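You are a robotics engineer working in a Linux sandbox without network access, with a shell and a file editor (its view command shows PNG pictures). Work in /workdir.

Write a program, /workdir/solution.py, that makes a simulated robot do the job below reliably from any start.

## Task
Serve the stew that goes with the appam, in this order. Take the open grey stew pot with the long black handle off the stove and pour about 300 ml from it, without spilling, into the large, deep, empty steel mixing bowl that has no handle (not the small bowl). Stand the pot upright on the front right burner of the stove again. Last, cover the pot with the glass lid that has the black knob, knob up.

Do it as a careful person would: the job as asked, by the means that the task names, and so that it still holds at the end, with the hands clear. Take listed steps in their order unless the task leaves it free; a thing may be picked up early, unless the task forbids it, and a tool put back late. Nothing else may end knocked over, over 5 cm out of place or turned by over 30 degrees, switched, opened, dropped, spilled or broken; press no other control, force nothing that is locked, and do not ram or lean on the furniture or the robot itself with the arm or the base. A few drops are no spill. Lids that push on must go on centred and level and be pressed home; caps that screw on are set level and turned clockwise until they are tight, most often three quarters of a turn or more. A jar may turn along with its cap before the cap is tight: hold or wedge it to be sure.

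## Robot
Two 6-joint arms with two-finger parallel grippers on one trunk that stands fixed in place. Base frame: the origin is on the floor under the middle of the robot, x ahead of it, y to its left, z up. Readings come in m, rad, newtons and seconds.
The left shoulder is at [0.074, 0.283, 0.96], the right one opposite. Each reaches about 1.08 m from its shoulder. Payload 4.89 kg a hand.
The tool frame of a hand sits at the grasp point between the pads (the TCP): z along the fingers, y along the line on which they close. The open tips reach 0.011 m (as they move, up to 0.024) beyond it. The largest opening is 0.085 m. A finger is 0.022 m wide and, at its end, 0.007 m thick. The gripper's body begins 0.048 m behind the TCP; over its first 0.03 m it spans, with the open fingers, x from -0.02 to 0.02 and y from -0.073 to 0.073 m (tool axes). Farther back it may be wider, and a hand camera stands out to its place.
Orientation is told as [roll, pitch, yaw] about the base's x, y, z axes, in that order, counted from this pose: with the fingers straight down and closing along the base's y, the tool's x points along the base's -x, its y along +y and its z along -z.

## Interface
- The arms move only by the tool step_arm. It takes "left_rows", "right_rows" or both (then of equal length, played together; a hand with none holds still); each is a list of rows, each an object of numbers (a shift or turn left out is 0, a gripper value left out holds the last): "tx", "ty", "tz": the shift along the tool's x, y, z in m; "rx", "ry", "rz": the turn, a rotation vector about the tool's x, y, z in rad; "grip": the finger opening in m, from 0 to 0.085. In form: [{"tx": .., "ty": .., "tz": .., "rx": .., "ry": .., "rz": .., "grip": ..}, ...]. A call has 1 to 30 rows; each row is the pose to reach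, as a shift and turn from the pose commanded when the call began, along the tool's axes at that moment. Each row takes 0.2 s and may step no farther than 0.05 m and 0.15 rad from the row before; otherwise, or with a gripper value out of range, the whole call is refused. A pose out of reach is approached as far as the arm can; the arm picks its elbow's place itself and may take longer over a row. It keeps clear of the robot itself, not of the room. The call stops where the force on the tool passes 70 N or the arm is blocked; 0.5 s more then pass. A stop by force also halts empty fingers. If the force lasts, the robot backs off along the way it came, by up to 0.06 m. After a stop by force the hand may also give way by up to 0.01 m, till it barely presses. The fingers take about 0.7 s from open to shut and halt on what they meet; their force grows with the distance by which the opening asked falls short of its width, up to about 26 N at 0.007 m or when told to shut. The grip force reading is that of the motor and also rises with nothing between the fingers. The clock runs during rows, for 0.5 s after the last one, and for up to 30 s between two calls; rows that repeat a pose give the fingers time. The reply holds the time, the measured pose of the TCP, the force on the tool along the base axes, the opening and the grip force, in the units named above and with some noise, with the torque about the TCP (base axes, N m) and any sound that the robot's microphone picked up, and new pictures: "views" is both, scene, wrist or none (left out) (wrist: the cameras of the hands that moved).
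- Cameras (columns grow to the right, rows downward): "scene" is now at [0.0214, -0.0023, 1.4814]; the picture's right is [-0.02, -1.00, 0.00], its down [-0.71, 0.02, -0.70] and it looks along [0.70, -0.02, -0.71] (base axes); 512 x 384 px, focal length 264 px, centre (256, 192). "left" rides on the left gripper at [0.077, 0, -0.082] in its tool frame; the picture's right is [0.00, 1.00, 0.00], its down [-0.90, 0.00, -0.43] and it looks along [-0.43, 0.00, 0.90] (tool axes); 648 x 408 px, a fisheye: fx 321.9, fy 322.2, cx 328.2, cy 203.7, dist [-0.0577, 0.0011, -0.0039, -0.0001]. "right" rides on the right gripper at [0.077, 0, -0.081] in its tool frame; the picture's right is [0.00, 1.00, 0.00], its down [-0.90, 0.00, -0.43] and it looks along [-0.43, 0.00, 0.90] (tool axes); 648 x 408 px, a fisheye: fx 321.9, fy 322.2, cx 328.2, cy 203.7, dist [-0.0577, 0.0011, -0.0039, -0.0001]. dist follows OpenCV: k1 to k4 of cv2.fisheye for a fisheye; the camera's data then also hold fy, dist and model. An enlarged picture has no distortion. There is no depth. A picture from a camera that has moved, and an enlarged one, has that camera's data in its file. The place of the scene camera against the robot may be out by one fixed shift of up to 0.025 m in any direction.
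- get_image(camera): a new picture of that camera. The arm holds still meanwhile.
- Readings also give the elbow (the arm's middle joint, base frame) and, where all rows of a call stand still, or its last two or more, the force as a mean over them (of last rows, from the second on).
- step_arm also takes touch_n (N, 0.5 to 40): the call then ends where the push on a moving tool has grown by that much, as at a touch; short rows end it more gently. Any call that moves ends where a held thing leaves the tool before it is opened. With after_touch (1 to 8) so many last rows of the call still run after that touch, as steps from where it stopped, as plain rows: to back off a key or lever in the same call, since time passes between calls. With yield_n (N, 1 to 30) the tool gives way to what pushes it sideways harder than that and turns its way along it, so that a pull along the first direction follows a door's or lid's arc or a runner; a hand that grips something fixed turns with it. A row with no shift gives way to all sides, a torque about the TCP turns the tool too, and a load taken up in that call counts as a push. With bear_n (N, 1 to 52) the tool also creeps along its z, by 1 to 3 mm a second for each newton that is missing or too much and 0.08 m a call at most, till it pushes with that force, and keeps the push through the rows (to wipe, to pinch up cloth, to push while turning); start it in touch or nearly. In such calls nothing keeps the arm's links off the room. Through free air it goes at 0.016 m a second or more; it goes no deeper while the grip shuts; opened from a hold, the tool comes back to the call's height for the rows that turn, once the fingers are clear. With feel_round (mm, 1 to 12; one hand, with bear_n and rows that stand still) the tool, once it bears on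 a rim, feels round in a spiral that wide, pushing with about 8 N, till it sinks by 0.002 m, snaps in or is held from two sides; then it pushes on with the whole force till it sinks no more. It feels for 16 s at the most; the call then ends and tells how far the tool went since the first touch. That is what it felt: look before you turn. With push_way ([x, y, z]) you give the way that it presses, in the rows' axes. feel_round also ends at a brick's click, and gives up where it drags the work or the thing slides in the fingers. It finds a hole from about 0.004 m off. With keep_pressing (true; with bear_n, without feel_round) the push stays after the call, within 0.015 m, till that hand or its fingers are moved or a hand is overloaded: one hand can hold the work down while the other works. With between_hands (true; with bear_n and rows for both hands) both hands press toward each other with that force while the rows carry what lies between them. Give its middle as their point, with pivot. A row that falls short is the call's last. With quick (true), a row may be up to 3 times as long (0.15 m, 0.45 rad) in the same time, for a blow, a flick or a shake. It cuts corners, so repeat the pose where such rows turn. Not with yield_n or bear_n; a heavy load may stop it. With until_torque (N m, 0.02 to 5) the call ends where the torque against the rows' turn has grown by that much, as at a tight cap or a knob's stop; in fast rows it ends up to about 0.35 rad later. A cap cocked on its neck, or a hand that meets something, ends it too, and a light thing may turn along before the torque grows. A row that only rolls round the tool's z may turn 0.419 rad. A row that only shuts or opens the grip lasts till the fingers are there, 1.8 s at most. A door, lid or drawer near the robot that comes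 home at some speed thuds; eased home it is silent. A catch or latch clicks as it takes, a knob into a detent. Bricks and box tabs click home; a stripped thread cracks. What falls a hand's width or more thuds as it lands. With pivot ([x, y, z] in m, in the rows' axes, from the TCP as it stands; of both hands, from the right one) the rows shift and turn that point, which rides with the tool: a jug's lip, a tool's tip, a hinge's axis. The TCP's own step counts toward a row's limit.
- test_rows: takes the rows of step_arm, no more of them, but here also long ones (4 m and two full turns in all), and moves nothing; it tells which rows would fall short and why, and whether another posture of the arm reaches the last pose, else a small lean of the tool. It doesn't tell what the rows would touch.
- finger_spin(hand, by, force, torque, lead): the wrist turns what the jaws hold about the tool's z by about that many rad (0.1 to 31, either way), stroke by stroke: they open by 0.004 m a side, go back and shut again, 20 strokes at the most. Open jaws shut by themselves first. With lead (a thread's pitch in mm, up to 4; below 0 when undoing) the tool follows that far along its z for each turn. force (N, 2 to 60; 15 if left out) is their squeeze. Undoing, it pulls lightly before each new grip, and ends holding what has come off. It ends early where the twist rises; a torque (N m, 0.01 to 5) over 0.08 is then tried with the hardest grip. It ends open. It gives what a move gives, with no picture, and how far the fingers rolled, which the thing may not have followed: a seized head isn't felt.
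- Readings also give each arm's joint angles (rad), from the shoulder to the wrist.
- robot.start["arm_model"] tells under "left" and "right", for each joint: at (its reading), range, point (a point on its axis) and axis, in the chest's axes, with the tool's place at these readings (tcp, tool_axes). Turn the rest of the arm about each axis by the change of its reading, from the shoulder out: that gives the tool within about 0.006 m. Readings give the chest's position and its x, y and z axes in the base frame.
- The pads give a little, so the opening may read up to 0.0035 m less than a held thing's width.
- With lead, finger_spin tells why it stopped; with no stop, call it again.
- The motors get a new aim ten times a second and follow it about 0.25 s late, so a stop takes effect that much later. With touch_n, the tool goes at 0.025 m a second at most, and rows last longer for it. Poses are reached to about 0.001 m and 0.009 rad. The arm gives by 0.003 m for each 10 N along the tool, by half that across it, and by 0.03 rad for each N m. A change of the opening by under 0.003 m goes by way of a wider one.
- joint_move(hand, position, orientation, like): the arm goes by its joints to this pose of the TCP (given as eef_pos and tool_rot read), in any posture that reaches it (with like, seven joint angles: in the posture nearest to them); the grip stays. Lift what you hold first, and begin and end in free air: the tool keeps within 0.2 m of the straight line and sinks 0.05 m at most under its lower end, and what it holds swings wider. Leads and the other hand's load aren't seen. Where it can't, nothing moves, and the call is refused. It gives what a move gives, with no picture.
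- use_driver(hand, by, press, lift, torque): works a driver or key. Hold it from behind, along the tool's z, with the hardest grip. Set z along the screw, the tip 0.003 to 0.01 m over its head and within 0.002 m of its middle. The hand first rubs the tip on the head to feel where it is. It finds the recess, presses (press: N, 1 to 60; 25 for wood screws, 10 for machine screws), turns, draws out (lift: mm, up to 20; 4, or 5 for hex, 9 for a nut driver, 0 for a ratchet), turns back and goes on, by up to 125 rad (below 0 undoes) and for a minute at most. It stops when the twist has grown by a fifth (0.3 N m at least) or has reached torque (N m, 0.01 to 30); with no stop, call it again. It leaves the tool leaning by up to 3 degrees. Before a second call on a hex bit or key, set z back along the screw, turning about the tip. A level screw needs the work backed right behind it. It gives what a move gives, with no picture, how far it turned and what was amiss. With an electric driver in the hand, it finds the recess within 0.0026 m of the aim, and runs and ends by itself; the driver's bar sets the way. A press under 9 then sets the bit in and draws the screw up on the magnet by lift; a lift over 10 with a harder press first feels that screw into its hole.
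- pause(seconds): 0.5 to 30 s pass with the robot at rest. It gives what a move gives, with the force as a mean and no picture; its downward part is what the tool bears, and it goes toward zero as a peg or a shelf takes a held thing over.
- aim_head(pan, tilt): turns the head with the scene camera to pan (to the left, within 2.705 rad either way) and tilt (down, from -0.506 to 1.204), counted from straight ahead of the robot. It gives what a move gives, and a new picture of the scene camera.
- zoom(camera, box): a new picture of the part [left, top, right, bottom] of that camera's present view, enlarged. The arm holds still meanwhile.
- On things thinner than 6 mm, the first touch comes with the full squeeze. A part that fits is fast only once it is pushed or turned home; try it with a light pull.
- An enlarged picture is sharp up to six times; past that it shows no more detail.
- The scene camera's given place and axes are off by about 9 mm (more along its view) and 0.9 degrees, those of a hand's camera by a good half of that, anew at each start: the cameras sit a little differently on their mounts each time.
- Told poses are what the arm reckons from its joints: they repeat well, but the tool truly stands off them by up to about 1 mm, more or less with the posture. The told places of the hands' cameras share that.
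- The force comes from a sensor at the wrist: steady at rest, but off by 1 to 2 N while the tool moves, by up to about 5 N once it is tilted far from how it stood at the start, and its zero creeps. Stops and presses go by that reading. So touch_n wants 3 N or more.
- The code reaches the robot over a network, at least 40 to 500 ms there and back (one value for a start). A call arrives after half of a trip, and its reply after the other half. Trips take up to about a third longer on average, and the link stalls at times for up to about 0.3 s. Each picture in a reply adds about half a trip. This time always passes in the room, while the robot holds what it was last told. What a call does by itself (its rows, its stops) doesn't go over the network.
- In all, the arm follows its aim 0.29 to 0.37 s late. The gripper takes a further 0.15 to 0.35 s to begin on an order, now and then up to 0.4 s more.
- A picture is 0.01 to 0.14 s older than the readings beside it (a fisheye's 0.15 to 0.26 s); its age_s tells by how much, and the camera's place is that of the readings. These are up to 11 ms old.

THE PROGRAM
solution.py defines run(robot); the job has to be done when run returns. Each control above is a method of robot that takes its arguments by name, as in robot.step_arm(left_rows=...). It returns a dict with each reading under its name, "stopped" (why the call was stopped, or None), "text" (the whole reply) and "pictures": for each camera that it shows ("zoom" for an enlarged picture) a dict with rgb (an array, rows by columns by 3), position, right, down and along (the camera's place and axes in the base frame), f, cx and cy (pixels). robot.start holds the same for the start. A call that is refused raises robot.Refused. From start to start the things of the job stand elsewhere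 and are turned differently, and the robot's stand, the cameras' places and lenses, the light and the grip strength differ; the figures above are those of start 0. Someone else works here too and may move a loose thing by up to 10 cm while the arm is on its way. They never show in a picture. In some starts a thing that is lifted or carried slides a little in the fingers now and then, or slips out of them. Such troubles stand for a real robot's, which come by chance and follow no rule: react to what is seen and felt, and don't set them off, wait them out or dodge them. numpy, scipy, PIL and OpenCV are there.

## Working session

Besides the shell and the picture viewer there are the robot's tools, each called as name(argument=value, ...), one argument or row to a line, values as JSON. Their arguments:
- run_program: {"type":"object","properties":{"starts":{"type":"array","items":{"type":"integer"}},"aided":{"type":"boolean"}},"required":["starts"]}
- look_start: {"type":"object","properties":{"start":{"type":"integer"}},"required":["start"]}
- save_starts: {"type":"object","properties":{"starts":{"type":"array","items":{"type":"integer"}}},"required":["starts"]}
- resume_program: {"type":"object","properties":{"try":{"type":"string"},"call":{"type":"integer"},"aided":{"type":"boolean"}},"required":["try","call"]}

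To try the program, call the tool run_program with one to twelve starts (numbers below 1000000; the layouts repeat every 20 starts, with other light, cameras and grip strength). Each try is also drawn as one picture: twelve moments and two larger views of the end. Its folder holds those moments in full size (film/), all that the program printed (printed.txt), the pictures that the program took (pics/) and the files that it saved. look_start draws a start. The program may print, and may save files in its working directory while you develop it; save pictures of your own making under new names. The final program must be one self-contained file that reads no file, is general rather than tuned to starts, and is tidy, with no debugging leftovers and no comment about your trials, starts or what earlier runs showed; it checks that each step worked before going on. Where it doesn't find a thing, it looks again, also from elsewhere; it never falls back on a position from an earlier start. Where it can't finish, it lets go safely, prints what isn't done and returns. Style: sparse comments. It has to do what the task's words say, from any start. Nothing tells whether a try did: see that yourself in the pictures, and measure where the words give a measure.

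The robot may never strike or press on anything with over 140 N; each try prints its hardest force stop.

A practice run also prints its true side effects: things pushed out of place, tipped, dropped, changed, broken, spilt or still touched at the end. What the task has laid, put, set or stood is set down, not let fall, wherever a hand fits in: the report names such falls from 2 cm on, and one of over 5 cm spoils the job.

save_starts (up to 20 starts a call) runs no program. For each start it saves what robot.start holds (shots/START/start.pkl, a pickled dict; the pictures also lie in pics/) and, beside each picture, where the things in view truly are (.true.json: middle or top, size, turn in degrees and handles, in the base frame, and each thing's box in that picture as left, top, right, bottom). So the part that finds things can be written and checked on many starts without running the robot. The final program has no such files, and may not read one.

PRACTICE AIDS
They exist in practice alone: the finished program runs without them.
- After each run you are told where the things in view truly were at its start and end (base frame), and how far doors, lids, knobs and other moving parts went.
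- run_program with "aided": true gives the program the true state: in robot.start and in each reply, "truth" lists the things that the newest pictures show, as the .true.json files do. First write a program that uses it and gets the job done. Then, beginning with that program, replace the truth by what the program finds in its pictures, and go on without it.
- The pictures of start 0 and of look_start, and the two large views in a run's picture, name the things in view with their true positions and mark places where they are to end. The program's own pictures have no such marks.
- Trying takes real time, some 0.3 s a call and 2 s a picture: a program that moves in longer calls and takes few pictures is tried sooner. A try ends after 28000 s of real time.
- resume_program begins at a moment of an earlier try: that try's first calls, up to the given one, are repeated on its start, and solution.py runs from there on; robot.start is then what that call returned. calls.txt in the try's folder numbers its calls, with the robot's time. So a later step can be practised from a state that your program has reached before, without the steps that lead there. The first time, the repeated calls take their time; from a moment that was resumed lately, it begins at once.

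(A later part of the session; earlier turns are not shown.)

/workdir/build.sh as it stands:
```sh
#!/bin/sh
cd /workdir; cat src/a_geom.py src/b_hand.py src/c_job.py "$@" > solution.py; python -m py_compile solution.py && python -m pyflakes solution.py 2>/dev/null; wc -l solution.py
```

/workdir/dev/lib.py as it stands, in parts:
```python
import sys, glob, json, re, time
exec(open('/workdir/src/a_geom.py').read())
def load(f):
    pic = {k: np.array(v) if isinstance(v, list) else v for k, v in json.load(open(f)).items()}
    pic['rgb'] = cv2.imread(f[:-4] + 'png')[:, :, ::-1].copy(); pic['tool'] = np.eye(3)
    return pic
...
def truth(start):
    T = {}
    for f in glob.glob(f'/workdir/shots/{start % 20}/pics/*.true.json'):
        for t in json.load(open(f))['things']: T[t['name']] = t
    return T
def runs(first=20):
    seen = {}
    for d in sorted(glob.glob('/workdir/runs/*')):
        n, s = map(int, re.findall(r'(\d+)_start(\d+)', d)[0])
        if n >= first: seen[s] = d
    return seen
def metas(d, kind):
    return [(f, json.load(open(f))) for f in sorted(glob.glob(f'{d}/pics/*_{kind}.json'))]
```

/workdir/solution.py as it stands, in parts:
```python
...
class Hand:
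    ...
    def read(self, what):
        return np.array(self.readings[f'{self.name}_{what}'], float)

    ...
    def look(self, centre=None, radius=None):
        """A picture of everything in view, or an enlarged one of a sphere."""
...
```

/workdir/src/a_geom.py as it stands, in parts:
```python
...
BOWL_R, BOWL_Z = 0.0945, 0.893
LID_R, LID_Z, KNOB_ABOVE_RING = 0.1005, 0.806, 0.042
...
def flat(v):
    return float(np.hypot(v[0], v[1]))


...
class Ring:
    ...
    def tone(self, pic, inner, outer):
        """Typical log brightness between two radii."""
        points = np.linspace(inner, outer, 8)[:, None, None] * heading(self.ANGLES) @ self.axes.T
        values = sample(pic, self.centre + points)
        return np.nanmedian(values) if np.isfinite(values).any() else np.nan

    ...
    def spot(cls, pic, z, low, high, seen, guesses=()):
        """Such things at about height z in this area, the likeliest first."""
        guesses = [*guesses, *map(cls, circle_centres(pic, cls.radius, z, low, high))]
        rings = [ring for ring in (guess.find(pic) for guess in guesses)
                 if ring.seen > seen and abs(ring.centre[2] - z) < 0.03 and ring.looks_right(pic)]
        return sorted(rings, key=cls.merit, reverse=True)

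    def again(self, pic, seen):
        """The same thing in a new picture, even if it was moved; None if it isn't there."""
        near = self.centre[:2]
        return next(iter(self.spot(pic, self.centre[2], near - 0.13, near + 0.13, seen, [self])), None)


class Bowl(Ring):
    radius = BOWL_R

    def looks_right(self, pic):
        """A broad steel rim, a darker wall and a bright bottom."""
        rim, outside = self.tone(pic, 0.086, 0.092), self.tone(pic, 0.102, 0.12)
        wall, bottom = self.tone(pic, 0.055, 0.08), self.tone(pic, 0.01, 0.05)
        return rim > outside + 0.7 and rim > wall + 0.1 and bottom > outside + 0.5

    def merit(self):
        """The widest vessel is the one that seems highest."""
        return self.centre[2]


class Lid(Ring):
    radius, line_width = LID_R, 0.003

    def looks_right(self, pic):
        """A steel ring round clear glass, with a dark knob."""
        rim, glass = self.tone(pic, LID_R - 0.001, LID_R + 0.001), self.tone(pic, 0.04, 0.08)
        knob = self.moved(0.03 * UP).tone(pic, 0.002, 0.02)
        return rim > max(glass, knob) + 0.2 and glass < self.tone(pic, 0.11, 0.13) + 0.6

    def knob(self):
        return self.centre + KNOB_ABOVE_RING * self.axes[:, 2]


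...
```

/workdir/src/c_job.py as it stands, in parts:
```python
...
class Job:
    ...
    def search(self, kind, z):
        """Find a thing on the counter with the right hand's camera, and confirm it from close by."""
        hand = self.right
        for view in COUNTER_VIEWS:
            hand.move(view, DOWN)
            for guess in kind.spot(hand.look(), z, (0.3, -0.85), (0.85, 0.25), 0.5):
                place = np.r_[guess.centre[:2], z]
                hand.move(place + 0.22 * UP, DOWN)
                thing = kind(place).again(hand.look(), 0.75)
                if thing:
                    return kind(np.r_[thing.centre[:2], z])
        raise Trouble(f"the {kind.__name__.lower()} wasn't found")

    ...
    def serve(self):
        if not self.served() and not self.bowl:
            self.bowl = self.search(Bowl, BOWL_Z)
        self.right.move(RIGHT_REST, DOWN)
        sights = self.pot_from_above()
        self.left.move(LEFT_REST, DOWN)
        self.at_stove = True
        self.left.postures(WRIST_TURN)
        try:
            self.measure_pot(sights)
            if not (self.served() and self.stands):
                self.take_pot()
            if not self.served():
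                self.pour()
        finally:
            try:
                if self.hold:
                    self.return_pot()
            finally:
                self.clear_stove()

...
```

```bash
cd /workdir; python - <<'E'
def sub(f, a, b):
    s = open(f).read(); assert s.count(a) == 1, (f, a, s.count(a)); open(f, 'w').write(s.replace(a, b))
g, j = 'src/a_geom.py', 'src/c_job.py'
sub(g, '''    radius = BOWL_R

    def looks_right(self, pic):
        """A broad steel rim, a darker wall and a bright bottom."""
        rim, outside = self.tone(pic, 0.086, 0.092), self.tone(pic, 0.102, 0.12)
        wall, bottom = self.tone(pic, 0.055, 0.08), self.tone(pic, 0.01, 0.05)
        return rim > outside + 0.7 and rim > wall + 0.1 and bottom > outside + 0.5

    def merit(self):
        """The widest vessel is the one that seems highest."""
        return self.centre[2]
''', '''    name, radius = 'bowl', BOWL_R

    def looks_right(self, pic):
        """A broad steel rim and a bright bottom."""
        outside = self.tone(pic, 0.102, 0.12)
        return self.tone(pic, 0.086, 0.092) > outside + 0.7 and self.tone(pic, 0.01, 0.05) > outside + 0.5

    def merit(self):
        """The widest vessel is the one that seems highest."""
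        return self.centre[2]


class EmptyBowl(Bowl):
    def looks_right(self, pic):
        """The bare wall is darker than the rim."""
        return super().looks_right(pic) and self.tone(pic, 0.055, 0.08) < self.tone(pic, 0.086, 0.092) - 0.1
''')
sub(g, "    radius, line_width = LID_R, 0.003", "    name, radius, line_width = 'lid', LID_R, 0.003")
sub(j, '''f"the {kind.__name__.lower()} wasn't found"''', '''f"the {kind.name} wasn't found"''')
sub(j, "thing = kind(place).again(hand.look(), 0.75)", "thing = kind(place).again(hand.look(), 0.65)")
sub(j, "self.search(Bowl, BOWL_Z)", "self.search(Bowl if self.poured else EmptyBowl, BOWL_Z)")
E
cat > dev/t_id4.py <<'E'
exec(open('/workdir/dev/lib.py').read())
part=int(sys.argv[1]); W=[]
for s,d in list(runs(35).items())[part::2]:
    T=truth(s); b=np.array(T['steel mixing bowl']['centre'])
    ms=[(f,m) for f,m in metas(d,'right')[1:] if abs(m['along'][1])<0.1]
    over=[x for x in ms if x[1]['position'][2]>1.33][:2]; row=[]
    for kind,(f,m) in zip((EmptyBowl,Bowl),over):
        pic=load(f); rs=kind.spot(pic,BOWL_Z,(0.3,-0.85),(0.85,0.25),0.5)
        row.append(' '.join('%d'%(flat(r.centre-b)*1e3) for r in rs) or 'NONE')
    print(s,'|'.join(row),end='; ',flush=True)
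E
export OMP_NUM_THREADS=1 OPENBLAS_NUM_THREADS=1; python dev/t_id4.py 0 > /tmp/i0.txt 2>&1 & python dev/t_id4.py 1 > /tmp/i1.txt 2>&1; wait; cat /tmp/i0.txt /tmp/i1.txt; ./build.sh; wc -l solution.py; awk 'length>120' solution.py
```

```text
80 11|8; 82 10|7; 84 5|4; 86 5|6; 88 11|11; 90 3|2; 92 1|3; 94 9; 96 12|11; 98 4|4; 81 8|7; 83 8|7; 85 13|13; 87 3|4; 89 6|6; 91 3|2; 93 5|5; 95 6|6; 97 9|8; 99 9|9 416; 932 solution.py
932 solution.py
```

run_program(
  starts=[94,99],
)

```text
start 94: the program ran to its end; ended at 255 s after 137 calls; force stops 0; side effects: none; picture: runs/037_start94/film.png
truly, at the start (base frame, m): stew pot middle [0.743, 0.254, 0.985], turned -90.0 degrees; steel mixing bowl middle [0.541, -0.079, 0.847], turned -175.0 degrees; large glass lid middle [0.572, -0.392, 0.829], turned -100.0 degrees; back right burner knob middle [0.616, 0.36, 0.854], turned to 0.0 degrees (shut 0.0, open 150.0); front right burner knob middle [0.616, 0.24, 0.854], turned to 0.0 degrees (shut 0.0, open 150.0)
truly, at the end (base frame, m): stew pot middle [0.76, 0.268, 0.985], turned -104.0 degrees; steel mixing bowl middle [0.541, -0.079, 0.847], turned -175.0 degrees; large glass lid middle [0.79, 0.248, 1.052], turned -55.0 degrees; pan support middle [0.791, 0.25, 0.917], turned -44.0 degrees; burner head middle [0.792, 0.25, 0.909], turned 48.0 degrees; pan support middle [1.027, 0.25, 0.916], turned -60.0 degrees; burner head middle [1.027, 0.25, 0.909], turned 0.0 degrees; front right burner knob middle [0.616, 0.24, 0.854], turned to 0.0 degrees (shut 0.0, open 150.0); back right burner knob middle [0.616, 0.36, 0.854], turned to 0.0 degrees (shut 0.0, open 150.0); fluted dinner plate middle [0.758, 0.621, 0.949], turned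 -90.0 degrees; appam pancake middle [0.756, 0.625, 0.948]; pan support middle [0.792, 0.6, 0.916], turned -70.0 degrees; back left burner knob middle [0.616, 0.49, 0.854], turned to 150.0 degrees (shut 0.0, open 150.0); burner head middle [0.792, 0.6, 0.909], turned -30.0 degrees
truly, parts that move: back right burner knob turns from 0 (shut) to 150 (open) degrees: 0 at the start, 0 to 0 on the way, 0 at the end; front right burner knob turns from 0 (shut) to 150 (open) degrees: 0 at the start, 0 to 0 on the way, 0 at the end; back left burner knob turns from 0 (shut) to 150 (open) degrees: 150 at the start, 150 to 150 on the way, 150 at the end; front left burner knob turns from 0 (shut) to 150 (open) degrees: 0 at the start, 0 to 0 on the way, 0 at the end; top drawer slides from 0 (shut) to 475 (open) mm: 0 at the start, 0 to 0 on the way, 0 at the end; second drawer slides from 0 (shut) to 475 (open) mm: 0 at the start, 0 to 0 on the way, 0 at the end
Done: about 300 ml served, the pot is back on its burner and covered.

start 99: the program ran to its end; ended at 280 s after 134 calls; force stops 0; side effects: none; picture: runs/037_start99/film.png
truly, at the start (base frame, m): stew pot middle [0.743, 0.304, 0.985], turned -90.0 degrees; steel mixing bowl middle [0.522, -0.017, 0.847], turned -10.0 degrees; large glass lid middle [0.556, -0.268, 0.829], turned -175.0 degrees; back right burner knob middle [0.616, 0.41, 0.854], turned to 0.0 degrees (shut 0.0, open 150.0); front right burner knob middle [0.616, 0.29, 0.854], turned to 0.0 degrees (shut 0.0, open 150.0); back left burner knob middle [0.616, 0.54, 0.854], turned to 150.0 degrees (shut 0.0, open 150.0); pan support middle [0.792, 0.3, 0.917], turned -44.0 degrees
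truly, at the end (base frame, m): stew pot middle [0.758, 0.314, 0.985], turned -94.0 degrees; steel mixing bowl middle [0.522, -0.017, 0.847], turned -10.0 degrees; front right burner top [0.792, 0.3, 0.941], turned -90.0 degrees; large glass lid middle [0.793, 0.3, 1.052], turned -131.0 degrees; pan support middle [0.792, 0.301, 0.917], turned -44.0 degrees; burner head middle [0.792, 0.3, 0.909], turned 48.0 degrees; pan support middle [1.027, 0.3, 0.916], turned -60.0 degrees; burner head middle [1.027, 0.3, 0.909], turned 0.0 degrees; front right burner knob middle [0.616, 0.29, 0.854], turned to 0.0 degrees (shut 0.0, open 150.0); back right burner knob middle [0.616, 0.41, 0.854], turned to 0.0 degrees (shut 0.0, open 150.0); fluted dinner plate middle [0.758, 0.671, 0.949], turned -90.0 degrees; appam pancake middle [0.756, 0.675, 0.948]; pan support middle [0.792, 0.65, 0.916], turned -70.0 degrees; burner head middle [0.792, 0.65, 0.909], turned -30.0 degrees; back left burner knob middle [0.616, 0.54, 0.854], turned to 150.0 degrees (shut 0.0, open 150.0)
truly, parts that move: back right burner knob turns from 0 (shut) to 150 (open) degrees: 0 at the start, 0 to 0 on the way, 0 at the end; front right burner knob turns from 0 (shut) to 150 (open) degrees: 0 at the start, 0 to 0 on the way, 0 at the end; back left burner knob turns from 0 (shut) to 150 (open) degrees: 150 at the start, 150 to 150 on the way, 150 at the end; front left burner knob turns from 0 (shut) to 150 (open) degrees: 0 at the start, 0 to 0 on the way, 0 at the end; top drawer slides from 0 (shut) to 475 (open) mm: 0 at the start, 0 to 0 on the way, 0 at the end; second drawer slides from 0 (shut) to 475 (open) mm: 0 at the start, 0 to 0 on the way, 0 at the end
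Done: about 300 ml served, the pot is back on its burner and covered.
```

```bash
cd /workdir; cp solution.py dev/final_037.py; python dev/level.py runs/037_*
```

```text
runs/037_start94 depth 28.2 -> 39.5 mm (seen 1.00 1.00)  level (calibrated) says 282 ml, program says ['300']
runs/037_start99 depth 30.0 -> 42.2 mm (seen 1.00 0.99)  level (calibrated) says 310 ml, program says ['300']
```

run_program(
  starts=[100,101,102,103,104,105,106,107,108,109],
)

```text
start 100: the program ran to its end; ended at 469 s after 253 calls; force stops 0; side effects: none; picture: runs/038_start100/film.png
truly, at the start (base frame, m): stew pot middle [0.743, 0.354, 0.985], turned -90.0 degrees; steel mixing bowl middle [0.545, 0.046, 0.847], turned 88.0 degrees; large glass lid middle [0.531, -0.365, 0.829], turned -78.0 degrees; front right burner knob middle [0.616, 0.34, 0.854], turned to 0.0 degrees (shut 0.0, open 150.0); back right burner knob middle [0.616, 0.46, 0.854], turned to 0.0 degrees (shut 0.0, open 150.0)
truly, at the end (base frame, m): stew pot middle [0.759, 0.365, 0.985], turned -99.0 degrees; steel mixing bowl middle [0.545, 0.046, 0.847], turned 88.0 degrees; front right burner top [0.792, 0.35, 0.941], turned -90.0 degrees; large glass lid middle [0.794, 0.35, 1.052], turned -25.0 degrees; pan support middle [0.792, 0.35, 0.917], turned -44.0 degrees; burner head middle [0.792, 0.35, 0.909], turned 48.0 degrees; pan support middle [1.027, 0.35, 0.916], turned -60.0 degrees; burner head middle [1.027, 0.35, 0.909], turned 0.0 degrees; front right burner knob middle [0.616, 0.34, 0.854], turned to 0.0 degrees (shut 0.0, open 150.0); back right burner knob middle [0.616, 0.46, 0.854], turned to 0.0 degrees (shut 0.0, open 150.0); fluted dinner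 plate middle [0.758, 0.721, 0.949], turned -90.0 degrees; appam pancake middle [0.756, 0.725, 0.948]; pan support middle [0.792, 0.7, 0.916], turned -70.0 degrees; back left burner knob middle [0.616, 0.59, 0.854], turned to 150.0 degrees (shut 0.0, open 150.0); burner head middle [0.792, 0.7, 0.909], turned -30.0 degrees
truly, parts that move: front right burner knob turns from 0 (shut) to 150 (open) degrees: 0 at the start, 0 to 0 on the way, 0 at the end; back right burner knob turns from 0 (shut) to 150 (open) degrees: 0 at the start, 0 to 0 on the way, 0 at the end; back left burner knob turns from 0 (shut) to 150 (open) degrees: 150 at the start, 150 to 150 on the way, 150 at the end; front left burner knob turns from 0 (shut) to 150 (open) degrees: 0 at the start, 0 to 0 on the way, 0 at the end; top drawer slides from 0 (shut) to 475 (open) mm: 0 at the start, 0 to 0 on the way, 0 at the end; second drawer slides from 0 (shut) to 475 (open) mm: 0 at the start, 0 to 0 on the way, 0 at the end
Trouble: the controller broke the call off; the robot may have moved
Trouble: the lid's knob was missed
Done: about 300 ml served, the pot is back on its burner and covered.

start 101: the program ran to its end; ended at 427 s after 234 calls; force stops 0; side effects: none; picture: runs/038_start101/film.png
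truly, at the start (base frame, m): stew pot middle [0.793, 0.304, 0.985], turned -90.0 degrees; steel mixing bowl middle [0.606, -0.114, 0.847], turned -113.0 degrees; large glass lid middle [0.592, -0.423, 0.829], turned -170.0 degrees
truly, at the end (base frame, m): stew pot middle [0.809, 0.315, 0.985], turned -97.0 degrees; steel mixing bowl middle [0.606, -0.114, 0.847], turned -113.0 degrees; large glass lid middle [0.845, 0.297, 1.052], turned -123.0 degrees; pan support middle [0.841, 0.3, 0.917], turned -44.0 degrees; burner head middle [0.842, 0.3, 0.909], turned 48.0 degrees; pan support middle [1.077, 0.3, 0.916], turned -60.0 degrees; burner head middle [1.077, 0.3, 0.909], turned 0.0 degrees; front right burner knob middle [0.666, 0.29, 0.854], turned to 0.0 degrees (shut 0.0, open 150.0); back right burner knob middle [0.666, 0.41, 0.854], turned to 0.0 degrees (shut 0.0, open 150.0); fluted dinner plate middle [0.808, 0.671, 0.949], turned -90.0 degrees; appam pancake middle [0.806, 0.675, 0.948]; pan support middle [0.842, 0.65, 0.916], turned -70.0 degrees; back left burner knob middle [0.666, 0.54, 0.854], turned to 150.0 degrees (shut 0.0, open 150.0)
truly, parts that move: front right burner knob turns from 0 (shut) to 150 (open) degrees: 0 at the start, 0 to 0 on the way, 0 at the end; back right burner knob turns from 0 (shut) to 150 (open) degrees: 0 at the start, 0 to 0 on the way, 0 at the end; back left burner knob turns from 0 (shut) to 150 (open) degrees: 150 at the start, 150 to 150 on the way, 150 at the end; front left burner knob turns from 0 (shut) to 150 (open) degrees: 0 at the start, 0 to 0 on the way, 0 at the end; top drawer slides from 0 (shut) to 475 (open) mm: 0 at the start, 0 to 0 on the way, 0 at the end; second drawer slides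 from 0 (shut) to 475 (open) mm: 0 at the start, 0 to 0 on the way, 0 at the end
Trouble: the controller broke the call off; the robot may have moved
Done: about 299 ml served, the pot is back on its burner and covered.

start 102: the program ran to its end; ended at 345 s after 155 calls; force stops 0; side effects: none; picture: runs/038_start102/film.png
truly, at the start (base frame, m): stew pot middle [0.743, 0.304, 0.985], turned -90.0 degrees; steel mixing bowl middle [0.605, 0.025, 0.847], turned 95.0 degrees; large glass lid middle [0.553, -0.472, 0.829], turned -67.0 degrees
truly, at the end (base frame, m): stew pot middle [0.759, 0.312, 0.985], turned -93.0 degrees; steel mixing bowl middle [0.605, 0.025, 0.847], turned 95.0 degrees; large glass lid middle [0.792, 0.298, 1.051], turned -27.0 degrees; pan support middle [0.793, 0.3, 0.917], turned -44.0 degrees; burner head middle [0.792, 0.3, 0.909], turned 48.0 degrees; pan support middle [1.027, 0.3, 0.916], turned -60.0 degrees; burner head middle [1.027, 0.3, 0.909], turned 0.0 degrees; front right burner knob middle [0.616, 0.29, 0.854], turned to 0.0 degrees (shut 0.0, open 150.0); back right burner knob middle [0.616, 0.41, 0.854], turned to 0.0 degrees (shut 0.0, open 150.0); fluted dinner plate middle [0.758, 0.671, 0.949], turned -90.0 degrees; appam pancake middle [0.756, 0.675, 0.948]; pan support middle [0.792, 0.65, 0.916], turned -70.0 degrees; back left burner knob middle [0.616, 0.54, 0.854], turned to 150.0 degrees (shut 0.0, open 150.0); burner head middle [0.792, 0.65, 0.909], turned -30.0 degrees
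truly, parts that move: front right burner knob turns from 0 (shut) to 150 (open) degrees: 0 at the start, 0 to 0 on the way, 0 at the end; back right burner knob turns from 0 (shut) to 150 (open) degrees: 0 at the start, 0 to 0 on the way, 0 at the end; back left burner knob turns from 0 (shut) to 150 (open) degrees: 150 at the start, 150 to 150 on the way, 150 at the end; front left burner knob turns from 0 (shut) to 150 (open) degrees: 0 at the start, 0 to 0 on the way, 0 at the end; top drawer slides from 0 (shut) to 475 (open) mm: 0 at the start, 0 to 0 on the way, 0 at the end; second drawer slides from 0 (shut) to 475 (open) mm: 0 at the start, 0 to 0 on the way, 0 at the end
Done: about 300 ml served, the pot is back on its burner and covered.

start 103: the program ran to its end; ended at 473 s after 237 calls; force stops 0; side effects: none; picture: runs/038_start103/film.png
truly, at the start (base frame, m): stew pot middle [0.693, 0.254, 0.985], turned -90.0 degrees; steel mixing bowl middle [0.547, -0.04, 0.847], turned -12.0 degrees; large glass lid middle [0.507, -0.485, 0.829], turned 158.0 degrees; front right burner knob middle [0.566, 0.24, 0.854], turned to 0.0 degrees (shut 0.0, open 150.0); back right burner knob middle [0.566, 0.36, 0.854], turned to 0.0 degrees (shut 0.0, open 150.0); pan support middle [0.742, 0.25, 0.917], turned -44.0 degrees
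truly, at the end (base frame, m): stew pot middle [0.712, 0.268, 0.985], turned -106.0 degrees; steel mixing bowl middle [0.547, -0.04, 0.847], turned -12.0 degrees; large glass lid middle [0.745, 0.246, 1.052], turned -155.0 degrees; pan support middle [0.744, 0.248, 0.917], turned -44.0 degrees; burner head middle [0.742, 0.25, 0.909], turned 48.0 degrees; pan support middle [0.977, 0.25, 0.916], turned -60.0 degrees; burner head middle [0.977, 0.25, 0.909], turned 0.0 degrees; front right burner knob middle [0.566, 0.24, 0.854], turned to 0.0 degrees (shut 0.0, open 150.0); back right burner knob middle [0.566, 0.36, 0.854], turned to 0.0 degrees (shut 0.0, open 150.0); fluted dinner plate middle [0.708, 0.621, 0.949], turned -90.0 degrees; appam pancake middle [0.706, 0.625, 0.948]; pan support middle [0.742, 0.6, 0.916], turned -70.0 degrees
truly, parts that move: front right burner knob turns from 0 (shut) to 150 (open) degrees: 0 at the start, 0 to 0 on the way, 0 at the end; back right burner knob turns from 0 (shut) to 150 (open) degrees: 0 at the start, 0 to 0 on the way, 0 at the end; back left burner knob turns from 0 (shut) to 150 (open) degrees: 150 at the start, 150 to 150 on the way, 150 at the end; front left burner knob turns from 0 (shut) to 150 (open) degrees: 0 at the start, 0 to 0 on the way, 0 at the end; top drawer slides from 0 (shut) to 475 (open) mm: 0 at the start, 0 to 0 on the way, 0 at the end; second drawer slides from 0 (shut) to 475 (open) mm: 0 at the start, 0 to 0 on the way, 0 at the end
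Trouble: the controller broke the call off; the robot may have moved
Done: about 300 ml served, the pot is back on its burner and covered.

start 104: the program ran to its end; ended at 420 s after 216 calls; force stops 0; side effects: none; picture: runs/038_start104/film.png
truly, at the start (base frame, m): stew pot middle [0.793, 0.255, 0.985], turned -90.0 degrees; steel mixing bowl middle [0.609, -0.071, 0.847], turned -122.0 degrees; large glass lid middle [0.638, -0.324, 0.829], turned -88.0 degrees
truly, at the end (base frame, m): stew pot middle [0.811, 0.27, 0.985], turned -106.0 degrees; steel mixing bowl middle [0.609, -0.071, 0.847], turned -122.0 degrees; large glass lid middle [0.842, 0.249, 1.052], turned -48.0 degrees; pan support middle [0.841, 0.252, 0.917], turned -44.0 degrees; burner head middle [0.842, 0.25, 0.909], turned 48.0 degrees; pan support middle [1.077, 0.25, 0.916], turned -60.0 degrees; burner head middle [1.077, 0.25, 0.909], turned 0.0 degrees; front right burner knob middle [0.666, 0.24, 0.854], turned to 0.0 degrees (shut 0.0, open 150.0); back right burner knob middle [0.666, 0.36, 0.854], turned to 0.0 degrees (shut 0.0, open 150.0); fluted dinner plate middle [0.808, 0.621, 0.949], turned -90.0 degrees; appam pancake middle [0.806, 0.625, 0.948]; pan support middle [0.842, 0.6, 0.916], turned -70.0 degrees; back left burner knob middle [0.666, 0.49, 0.854], turned to 150.0 degrees (shut 0.0, open 150.0)
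truly, parts that move: front right burner knob turns from 0 (shut) to 150 (open) degrees: 0 at the start, 0 to 0 on the way, 0 at the end; back right burner knob turns from 0 (shut) to 150 (open) degrees: 0 at the start, 0 to 0 on the way, 0 at the end; back left burner knob turns from 0 (shut) to 150 (open) degrees: 150 at the start, 150 to 150 on the way, 150 at the end; front left burner knob turns from 0 (shut) to 150 (open) degrees: 0 at the start, 0 to 0 on the way, 0 at the end; top drawer slides from 0 (shut) to 475 (open) mm: 0 at the start, 0 to 0 on the way, 0 at the end; second drawer slides from 0 (shut) to 475 (open) mm: 0 at the start, 0 to 0 on the way, 0 at the end
Trouble: the controller broke the call off; the robot may have moved
Done: about 300 ml served, the pot is back on its burner and covered.

start 105: the program ran to its end; ended at 426 s after 232 calls; force stops 0; side effects: none; picture: runs/038_start105/film.png
truly, at the start (base frame, m): stew pot middle [0.693, 0.304, 0.985], turned -90.0 degrees; steel mixing bowl middle [0.494, -0.013, 0.847], turned -84.0 degrees; large glass lid middle [0.49, -0.304, 0.829], turned 28.0 degrees; front right burner knob middle [0.566, 0.29, 0.854], turned to 0.0 degrees (shut 0.0, open 150.0); back right burner knob middle [0.566, 0.41, 0.854], turned to 0.0 degrees (shut 0.0, open 150.0); pan support middle [0.742, 0.3, 0.917], turned -44.0 degrees
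truly, at the end (base frame, m): stew pot middle [0.705, 0.313, 0.985], turned -100.0 degrees; steel mixing bowl middle [0.494, -0.013, 0.847], turned -84.0 degrees; large glass lid middle [0.735, 0.297, 1.052], turned 73.0 degrees; pan support middle [0.741, 0.3, 0.917], turned -43.0 degrees; burner head middle [0.742, 0.3, 0.909], turned 48.0 degrees; pan support middle [0.977, 0.3, 0.916], turned -60.0 degrees; burner head middle [0.977, 0.3, 0.909], turned 0.0 degrees; front right burner knob middle [0.566, 0.29, 0.854], turned to 0.0 degrees (shut 0.0, open 150.0); back right burner knob middle [0.566, 0.41, 0.854], turned to 0.0 degrees (shut 0.0, open 150.0); fluted dinner plate middle [0.708, 0.671, 0.949], turned -90.0 degrees
truly, parts that move: front right burner knob turns from 0 (shut) to 150 (open) degrees: 0 at the start, 0 to 0 on the way, 0 at the end; back right burner knob turns from 0 (shut) to 150 (open) degrees: 0 at the start, 0 to 0 on the way, 0 at the end; back left burner knob turns from 0 (shut) to 150 (open) degrees: 150 at the start, 150 to 150 on the way, 150 at the end; front left burner knob turns from 0 (shut) to 150 (open) degrees: 0 at the start, 0 to 0 on the way, 0 at the end; top drawer slides from 0 (shut) to 475 (open) mm: 0 at the start, 0 to 0 on the way, 0 at the end; second drawer slides from 0 (shut) to 475 (open) mm: 0 at the start, 0 to 0 on the way, 0 at the end
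Trouble: the controller broke the call off; the robot may have moved
Trouble: the lid's knob was missed
Done: about 300 ml served, the pot is back on its burner and covered.

start 106: the program ran to its end; ended at 460 s after 219 calls; force stops 0; side effects: none; picture: runs/038_start106/film.png
truly, at the start (base frame, m): stew pot middle [0.743, 0.354, 0.985], turned -90.0 degrees; steel mixing bowl middle [0.612, 0.011, 0.847], turned -3.0 degrees; large glass lid middle [0.532, -0.29, 0.829], turned 102.0 degrees; front right burner knob middle [0.616, 0.34, 0.854], turned to 0.0 degrees (shut 0.0, open 150.0); back right burner knob middle [0.616, 0.46, 0.854], turned to 0.0 degrees (shut 0.0, open 150.0)
truly, at the end (base frame, m): stew pot middle [0.759, 0.365, 0.985], turned -97.0 degrees; steel mixing bowl middle [0.612, 0.011, 0.847], turned -3.0 degrees; front right burner top [0.792, 0.35, 0.941], turned -90.0 degrees; large glass lid middle [0.792, 0.35, 1.051], turned 153.0 degrees; pan support middle [0.793, 0.349, 0.917], turned -44.0 degrees; burner head middle [0.792, 0.35, 0.909], turned 48.0 degrees; pan support middle [1.027, 0.35, 0.916], turned -60.0 degrees; burner head middle [1.027, 0.35, 0.909], turned 0.0 degrees; front right burner knob middle [0.616, 0.34, 0.854], turned to 0.0 degrees (shut 0.0, open 150.0); back right burner knob middle [0.616, 0.46, 0.854], turned to 0.0 degrees (shut 0.0, open 150.0); fluted dinner plate middle [0.758, 0.721, 0.949], turned -90.0 degrees; appam pancake middle [0.756, 0.725, 0.948]; pan support middle [0.792, 0.7, 0.916], turned -70.0 degrees; back left burner knob middle [0.616, 0.59, 0.854], turned to 150.0 degrees (shut 0.0, open 150.0); burner head middle [0.792, 0.7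, 0.909], turned -30.0 degrees
truly, parts that move: front right burner knob turns from 0 (shut) to 150 (open) degrees: 0 at the start, 0 to 0 on the way, 0 at the end; back right burner knob turns from 0 (shut) to 150 (open) degrees: 0 at the start, 0 to 0 on the way, 0 at the end; back left burner knob turns from 0 (shut) to 150 (open) degrees: 150 at the start, 150 to 150 on the way, 150 at the end; front left burner knob turns from 0 (shut) to 150 (open) degrees: 0 at the start, 0 to 0 on the way, 0 at the end; top drawer slides from 0 (shut) to 475 (open) mm: 0 at the start, 0 to 0 on the way, 0 at the end; second drawer slides from 0 (shut) to 475 (open) mm: 0 at the start, 0 to 0 on the way, 0 at the end
Trouble: the controller broke the call off; the robot may have moved
Done: about 300 ml served, the pot is back on its burner and covered.

start 107: the program ran to its end; ended at 448 s after 255 calls; force stops 0; side effects: none; picture: runs/038_start107/film.png
truly, at the start (base frame, m): stew pot middle [0.793, 0.255, 0.985], turned -90.0 degrees; steel mixing bowl middle [0.61, -0.057, 0.847], turned -42.0 degrees; large glass lid middle [0.631, -0.431, 0.829], turned 174.0 degrees; front right burner knob middle [0.666, 0.24, 0.854], turned to 0.0 degrees (shut 0.0, open 150.0); back right burner knob middle [0.666, 0.36, 0.854], turned to 0.0 degrees (shut 0.0, open 150.0)
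truly, at the end (base frame, m): stew pot middle [0.812, 0.268, 0.985], turned -109.0 degrees; steel mixing bowl middle [0.61, -0.057, 0.847], turned -42.0 degrees; large glass lid middle [0.842, 0.244, 1.052], turned -137.0 degrees; pan support middle [0.842, 0.248, 0.917], turned -43.0 degrees; burner head middle [0.842, 0.25, 0.909], turned 48.0 degrees; pan support middle [1.077, 0.25, 0.916], turned -60.0 degrees; burner head middle [1.077, 0.25, 0.909], turned 0.0 degrees; front right burner knob middle [0.666, 0.24, 0.854], turned to 0.0 degrees (shut 0.0, open 150.0); back right burner knob middle [0.666, 0.36, 0.854], turned to 0.0 degrees (shut 0.0, open 150.0); fluted dinner plate middle [0.808, 0.621, 0.949], turned -90.0 degrees
truly, parts that move: front right burner knob turns from 0 (shut) to 150 (open) degrees: 0 at the start, 0 to 0 on the way, 0 at the end; back right burner knob turns from 0 (shut) to 150 (open) degrees: 0 at the start, 0 to 0 on the way, 0 at the end; back left burner knob turns from 0 (shut) to 150 (open) degrees: 150 at the start, 150 to 150 on the way, 150 at the end; front left burner knob turns from 0 (shut) to 150 (open) degrees: 0 at the start, 0 to 0 on the way, 0 at the end; top drawer slides from 0 (shut) to 475 (open) mm: 0 at the start, 0 to 0 on the way, 0 at the end; second drawer slides from 0 (shut) to 475 (open) mm: 0 at the start, 0 to 0 on the way, 0 at the end
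Trouble: the controller broke the call off; the robot may have moved
Trouble: right hand: stopped in row 4 (right hand): the held thing left the tool; the commanded pose is now the measured one
Done: about 279 ml served, the pot is back on its burner and covered.

start 108: the program ran to its end; ended at 398 s after 213 calls; force stops 0; side effects: none; picture: runs/038_start108/film.png
truly, at the start (base frame, m): stew pot middle [0.793, 0.304, 0.985], turned -90.0 degrees; steel mixing bowl middle [0.619, -0.044, 0.847], turned 87.0 degrees; large glass lid middle [0.603, -0.271, 0.829], turned -95.0 degrees; front right burner knob middle [0.666, 0.29, 0.854], turned to 0.0 degrees (shut 0.0, open 150.0); back right burner knob middle [0.666, 0.41, 0.854], turned to 0.0 degrees (shut 0.0, open 150.0)
truly, at the end (base frame, m): stew pot middle [0.808, 0.313, 0.985], turned -99.0 degrees; steel mixing bowl middle [0.619, -0.044, 0.847], turned 87.0 degrees; large glass lid middle [0.844, 0.297, 1.051], turned -53.0 degrees; pan support middle [0.843, 0.299, 0.917], turned -44.0 degrees; burner head middle [0.842, 0.3, 0.909], turned 48.0 degrees; pan support middle [1.077, 0.3, 0.916], turned -60.0 degrees; burner head middle [1.077, 0.3, 0.909], turned 0.0 degrees; front right burner knob middle [0.666, 0.29, 0.854], turned to 0.0 degrees (shut 0.0, open 150.0); back right burner knob middle [0.666, 0.41, 0.854], turned to 0.0 degrees (shut 0.0, open 150.0); fluted dinner plate middle [0.808, 0.671, 0.949], turned -90.0 degrees; appam pancake middle [0.806, 0.675, 0.948]; pan support middle [0.842, 0.65, 0.916], turned -70.0 degrees
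truly, parts that move: front right burner knob turns from 0 (shut) to 150 (open) degrees: 0 at the start, 0 to 0 on the way, 0 at the end; back right burner knob turns from 0 (shut) to 150 (open) degrees: 0 at the start, 0 to 0 on the way, 0 at the end; back left burner knob turns from 0 (shut) to 150 (open) degrees: 150 at the start, 150 to 150 on the way, 150 at the end; front left burner knob turns from 0 (shut) to 150 (open) degrees: 0 at the start, 0 to 0 on the way, 0 at the end; top drawer slides from 0 (shut) to 475 (open) mm: 0 at the start, 0 to 0 on the way, 0 at the end; second drawer slides from 0 (shut) to 475 (open) mm: 0 at the start, 0 to 0 on the way, 0 at the end
Trouble: the controller broke the call off; the robot may have moved
Done: about 300 ml served, the pot is back on its burner and covered.

start 109: the program ran to its end; ended at 398 s after 213 calls; force stops 0; side effects: none; picture: runs/038_start109/film.png
truly, at the start (base frame, m): stew pot middle [0.743, 0.305, 0.985], turned -90.0 degrees; steel mixing bowl middle [0.566, 0.016, 0.847], turned 177.0 degrees; large glass lid middle [0.532, -0.256, 0.829], turned 87.0 degrees; front right burner knob middle [0.616, 0.29, 0.854], turned to 0.0 degrees (shut 0.0, open 150.0); back right burner knob middle [0.616, 0.41, 0.854], turned to 0.0 degrees (shut 0.0, open 150.0); pan support middle [0.792, 0.3, 0.917], turned -44.0 degrees; back left burner knob middle [0.616, 0.54, 0.854], turned to 150.0 degrees (shut 0.0, open 150.0)
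truly, at the end (base frame, m): stew pot middle [0.76, 0.313, 0.985], turned -102.0 degrees; steel mixing bowl middle [0.566, 0.016, 0.847], turned 177.0 degrees; large glass lid middle [0.792, 0.294, 1.052], turned 132.0 degrees; pan support middle [0.794, 0.298, 0.917], turned -43.0 degrees; burner head middle [0.792, 0.3, 0.909], turned 48.0 degrees; pan support middle [1.027, 0.3, 0.916], turned -60.0 degrees; burner head middle [1.027, 0.3, 0.909], turned 0.0 degrees; front right burner knob middle [0.616, 0.29, 0.854], turned to 0.0 degrees (shut 0.0, open 150.0); back right burner knob middle [0.616, 0.41, 0.854], turned to 0.0 degrees (shut 0.0, open 150.0); fluted dinner plate middle [0.758, 0.671, 0.949], turned -90.0 degrees
truly, parts that move: front right burner knob turns from 0 (shut) to 150 (open) degrees: 0 at the start, 0 to 0 on the way, 0 at the end; back right burner knob turns from 0 (shut) to 150 (open) degrees: 0 at the start, 0 to 0 on the way, 0 at the end; back left burner knob turns from 0 (shut) to 150 (open) degrees: 150 at the start, 150 to 150 on the way, 150 at the end; front left burner knob turns from 0 (shut) to 150 (open) degrees: 0 at the start, 0 to 0 on the way, 0 at the end; top drawer slides from 0 (shut) to 475 (open) mm: 0 at the start, 0 to 0 on the way, 0 at the end; second drawer slides from 0 (shut) to 475 (open) mm: 0 at the start, 0 to 0 on the way, 0 at the end
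Trouble: the controller broke the call off; the robot may have moved
Done: about 300 ml served, the pot is back on its burner and covered.
```

```bash
cd /workdir; for s in 100 101 103 104 105 106 107 108 109; do echo "== $s: $(wc -l < runs/038_start$s/calls.txt)"; grep -n -v -E '^[0-9]+ [0-9.]+ s [a-z_]+$' runs/038_start$s/calls.txt | head -5; done; grep -l "broke the call" runs/*/printed.txt; awk '{printf "%s:%s:%s ", $1,$2,substr($4,1,4)}' runs/038_start109/calls.txt; echo; python dev/level.py runs/038_*; df -h /workdir /tmp | cat; free -m
```

```text
== 100: 252
== 101: 233
== 103: 236
== 104: 215
== 105: 231
== 106: 218
== 107: 254
== 108: 212
== 109: 212
runs/038_start100/printed.txt
runs/038_start101/printed.txt
runs/038_start103/printed.txt
runs/038_start104/printed.txt
runs/038_start105/printed.txt
runs/038_start106/printed.txt
runs/038_start107/printed.txt
runs/038_start108/printed.txt
runs/038_start109/printed.txt
1:1.9:step 2:2.0:get_ 3:5.3:step 4:5.4:get_ 5:10.2:step 6:11.7:step 7:11.9:get_ 8:17.6:step 9:17.6:zoom 10:22.9:step 11:23.0:zoom 12:27.8:step 13:27.9:zoom 14:32.3:step 15:34.3:join 16:35.6:join 17:37.1:join 18:38.5:join 19:39.9:join 20:41.5:join 21:43.1:join 22:44.7:join 23:50.6:step 24:52.7:step 25:52.8:zoom 26:54.9:zoom 27:55.4:test 28:57.9:step 29:62.4:step 30:63.5:paus 31:64.6:paus 32:64.7:zoom 33:70.9:step 34:74.0:step 35:74.9:step 36:77.4:step 37:79.2:step 38:81.5:step 39:83.7:step 40:84.8:paus 41:85.8:paus 42:89.5:step 43:89.6:zoom 44:93.8:step 45:93.9:get_ 46:94.1:test 47:100.6:step 48:100.7:zoom 49:103.0:step 50:103.0:get_ 51:106.3:step 52:107.4:paus 53:108.5:paus 54:109.6:paus 55:110.7:paus 56:111.8:paus 57:112.9:paus 58:113.8:step 59:113.9:get_ 60:114.1:zoom 61:122.6:paus 62:126.2:step 63:126.2:test 64:132.8:step 65:135.3:step 66:135.4:zoom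 67:136.6:test 68:138.9:step 69:139.0:zoom 70:140.3:test 71:141.4:step 72:144.8:step 73:146.9:step 74:149.6:step 75:151.7:step 76:153.0:step 77:153.1:zoom 78:160.1:step 79:161.8:step 80:163.1:join 81:164.7:join 82:166.3:join 83:167.8:join 84:169.2:join 85:170.6:join 86:172.0:join 87:173.4:join 88:175.4:join 89:176.3:step 90:177.9:step 91:178.0:get_ 92:182.8:step 93:182.8:zoom 94:187.1:step 95:187.2:zoom 96:191.5:step 97:191.6:zoom 98:196.0:step 99:198.0:join 100:199.4:join 101:200.8:join 102:202.2:join 103:203.6:join 104:205.1:join 105:206.7:join 106:208.3:join 107:213.3:step 108:215.5:step 109:215.6:zoom 110:216.9:zoom 111:217.5:test 112:220.0:step 113:224.6:step 114:225.7:paus 115:226.8:paus 116:226.9:zoom 117:232.6:step 118:235.6:step 119:236.6:step 120:238.7:step 121:240.5:step 122:243.2:step 123:245.2:step 124:246.3:paus 125:247.3:paus 126:251.0:step 127:251.1:zoom 128:254.5:step 129:254.6:get_ 130:254.8:test 131:260.5:step 132:260.6:zoom 133:262.0:step 134:262.1:get_ 135:265.3:step 136:266.2:step 137:266.3:get_ 138:266.5:zoom 139:274.0:step 140:274.1:zoom 141:275.9:paus 142:276.9:paus 143:278.0:paus 144:279.1:paus 145:280.2:paus 146:281.3:paus 147:282.4:step 148:283.3:step 149:283.4:get_ 150:283.6:zoom 151:291.2:step 152:291.3:zoom 153:293.2:paus 154:294.2:paus 155:295.3:paus 156:296.4:paus 157:297.5:paus 158:298.6:paus 159:301.8:step 160:301.9:test 161:307.5:step 162:309.9:step 163:309.9:zoom 164:310.5:test 165:312.9:step 166:313.0:zoom 167:313.7:test 168:315.0:step 169:318.5:step 170:320.5:step 171:322.0:step 172:325.0:step 173:326.4:step 174:326.5:zoom 175:331.9:step 176:333.4:step 177:335.0:join 178:336.7:join 179:338.3:join 180:339.8:join 181:341.2:join 182:342.6:join 183:344.1:join 184:345.4:join 185:347.4:join 186:348.4:step 187:353.6:step 188:353.6:get_ 189:356.9:step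 190:356.9:get_ 191:360.4:step 192:360.5:get_ 193:363.9:step 194:368.1:step 195:368.2:test 196:369.4:step 197:369.5:get_ 198:371.1:paus 199:372.1:paus 200:373.3:step 201:375.4:step 202:378.0:step 203:379.6:step 204:380.6:paus 205:381.7:paus 206:388.5:step 207:392.2:step 208:393.7:step 209:394.9:step 210:396.8:step 211:397.8:step 212:397.9:get_ 
runs/038_start100 depth 29.2 -> 41.0 mm (seen 1.00 1.00)  level (calibrated) says 297 ml, program says ['300']
runs/038_start101 depth 28.7 -> 40.9 mm (seen 1.00 1.00)  level (calibrated) says 307 ml, program says ['299']
runs/038_start102 depth 28.7 -> 40.0 mm (seen 1.00 0.98)  level (calibrated) says 283 ml, program says ['300']
runs/038_start103 depth 29.7 -> 41.3 mm (seen 1.00 1.00)  level (calibrated) says 293 ml, program says ['300']
runs/038_start104 depth 29.6 -> 42.1 mm (seen 1.00 1.00)  level (calibrated) says 317 ml, program says ['300']
runs/038_start105 depth 30.5 -> 42.5 mm (seen 1.00 1.00)  level (calibrated) says 305 ml, program says ['300']
runs/038_start106 depth 29.5 -> 41.4 mm (seen 1.00 1.00)  level (calibrated) says 301 ml, program says ['300']
runs/038_start107 depth 29.5 -> 40.5 mm (seen 1.00 1.00)  level (calibrated) says 277 ml, program says ['279']
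runs/038_start108 depth 29.0 -> 41.4 mm (seen 1.00 1.00)  level (calibrated) says 313 ml, program says ['300']
runs/038_start109 depth 29.2 -> 40.4 mm (seen 1.00 1.00)  level (calibrated) says 281 ml, program says ['300']
Filesystem      Size  Used Avail Use% Mounted on
/dev/vda        252G  5.8G   76G   8% /
/dev/vda        252G  5.8G   76G   8% /
               total        used        free      shared  buff/cache   available
Mem:            3984         348        3394          13         478        3636
Swap:              0           0           0
```

View /workdir/runs/038_start109/film.png

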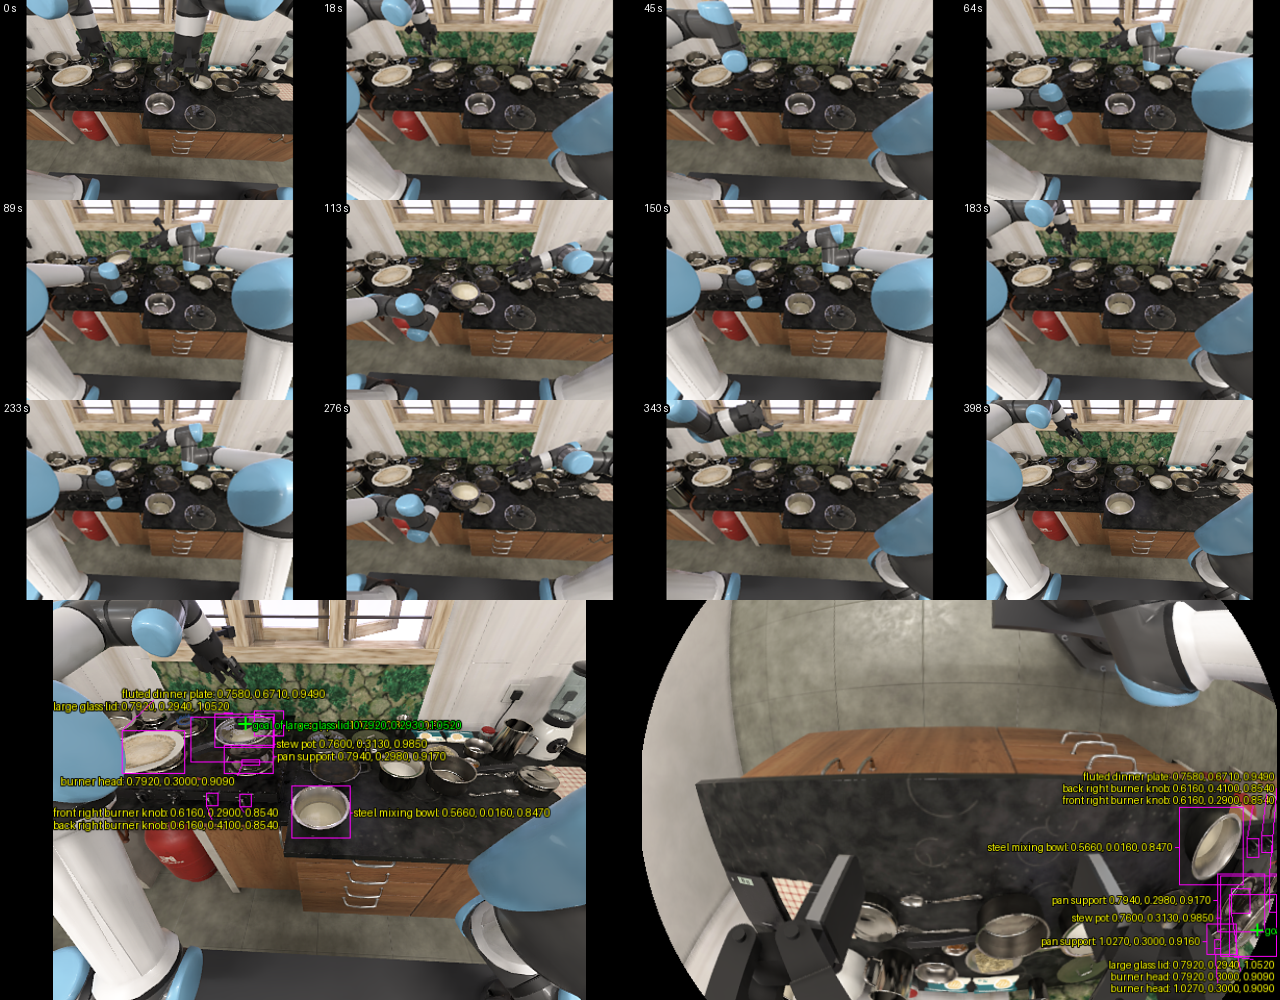

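```bash
cd /workdir; for s in 100 101 103 104 105 106 107 108 109; do awk -v s=$s '{ if ($4=="pause" && $2-t>4) print s, "pause no.", $1, "after", p, "gap", $2-t; t=$2; p=$4 }' runs/038_start$s/calls.txt; done; for s in 100 105; do awk '$1>183{printf "%s:%s:%s ", $1,$2,substr($4,1,4)}' runs/038_start$s/calls.txt; echo; ls runs/038_start$s/pics | grep png | tail -14 | tr '\n' ' '; echo; done; grep -l "knob was missed" runs/*/printed.txt; grep -rl "broke the call" runs/*/log.txt
```

```text
100 pause no. 61 after zoom gap 7.7
101 pause no. 61 after zoom gap 7.5
103 pause no. 61 after zoom gap 8.7
104 pause no. 61 after zoom gap 8.1
105 pause no. 61 after zoom gap 7.3
106 pause no. 61 after zoom gap 8.1
107 pause no. 61 after zoom gap 7.7
108 pause no. 61 after zoom gap 8.2
109 pause no. 61 after zoom gap 8.5
184:352.5:join 185:354.5:join 186:355.4:step 187:360.7:step 188:360.8:get_ 189:364.1:step 190:364.2:get_ 191:367.1:step 192:367.2:get_ 193:370.7:step 194:375.4:step 195:375.5:test 196:376.6:step 197:376.8:get_ 198:378.2:paus 199:379.3:paus 200:380.4:step 201:382.6:step 202:384.9:step 203:387.0:step 204:388.9:step 205:389.9:step 206:394.6:step 207:394.7:get_ 208:397.8:step 209:397.9:get_ 210:401.3:step 211:401.4:get_ 212:402.9:step 213:402.9:test 214:404.1:step 215:404.2:get_ 216:405.5:paus 217:406.6:paus 218:407.8:step 219:409.9:step 220:412.4:step 221:413.9:step 222:415.0:paus 223:416.1:paus 224:417.7:step 225:421.4:step 226:423.1:step 227:424.2:step 228:426.2:step 229:428.7:step 230:428.8:get_ 231:432.2:step 232:432.3:get_ 233:435.5:step 234:440.4:step 235:440.5:test 236:441.6:step 237:441.7:get_ 238:443.1:paus 239:444.3:paus 240:445.4:step 241:447.5:step 242:449.4:step 243:450.9:step 244:452.1:paus 245:453.1:paus 246:459.9:step 247:463.6:step 248:465.3:step 249:466.4:step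 250:468.3:step 251:469.3:step 252:469.4:get_ 
199_zoom.png 208_zoom.png 223_left.png 225_right.png 228_right.png 233_left.png 244_left.png 246_right.png 248_right.png 252_right.png 268_right.png 271_right.png 276_left.png 292_left.png 
184:342.5:join 185:344.5:join 186:345.4:step 187:350.6:step 188:350.7:get_ 189:353.6:step 190:353.7:get_ 191:356.8:step 192:356.8:get_ 193:360.0:step 194:364.3:step 195:364.4:test 196:365.5:step 197:365.5:get_ 198:367.1:paus 199:368.1:paus 200:369.2:step 201:371.3:step 202:373.4:step 203:375.5:step 204:377.4:step 205:378.3:step 206:382.6:step 207:382.7:get_ 208:385.9:step 209:386.0:get_ 210:389.5:step 211:389.5:get_ 212:392.9:step 213:397.5:step 214:397.6:test 215:398.7:step 216:398.8:get_ 217:400.4:paus 218:401.4:paus 219:402.5:step 220:404.6:step 221:406.9:step 222:408.4:step 223:409.5:paus 224:410.6:paus 225:417.2:step 226:420.8:step 227:422.5:step 228:423.6:step 229:425.4:step 230:426.3:step 231:426.4:get_ 
181_zoom.png 184_zoom.png 196_zoom.png 199_zoom.png 208_zoom.png 223_left.png 225_right.png 227_right.png 233_left.png 244_left.png 246_right.png 248_right.png 253_left.png 270_left.png 
runs/027_start32/printed.txt
runs/029_start47/printed.txt
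runs/038_start100/printed.txt
runs/038_start105/printed.txt
runs/033_start41/log.txt
```

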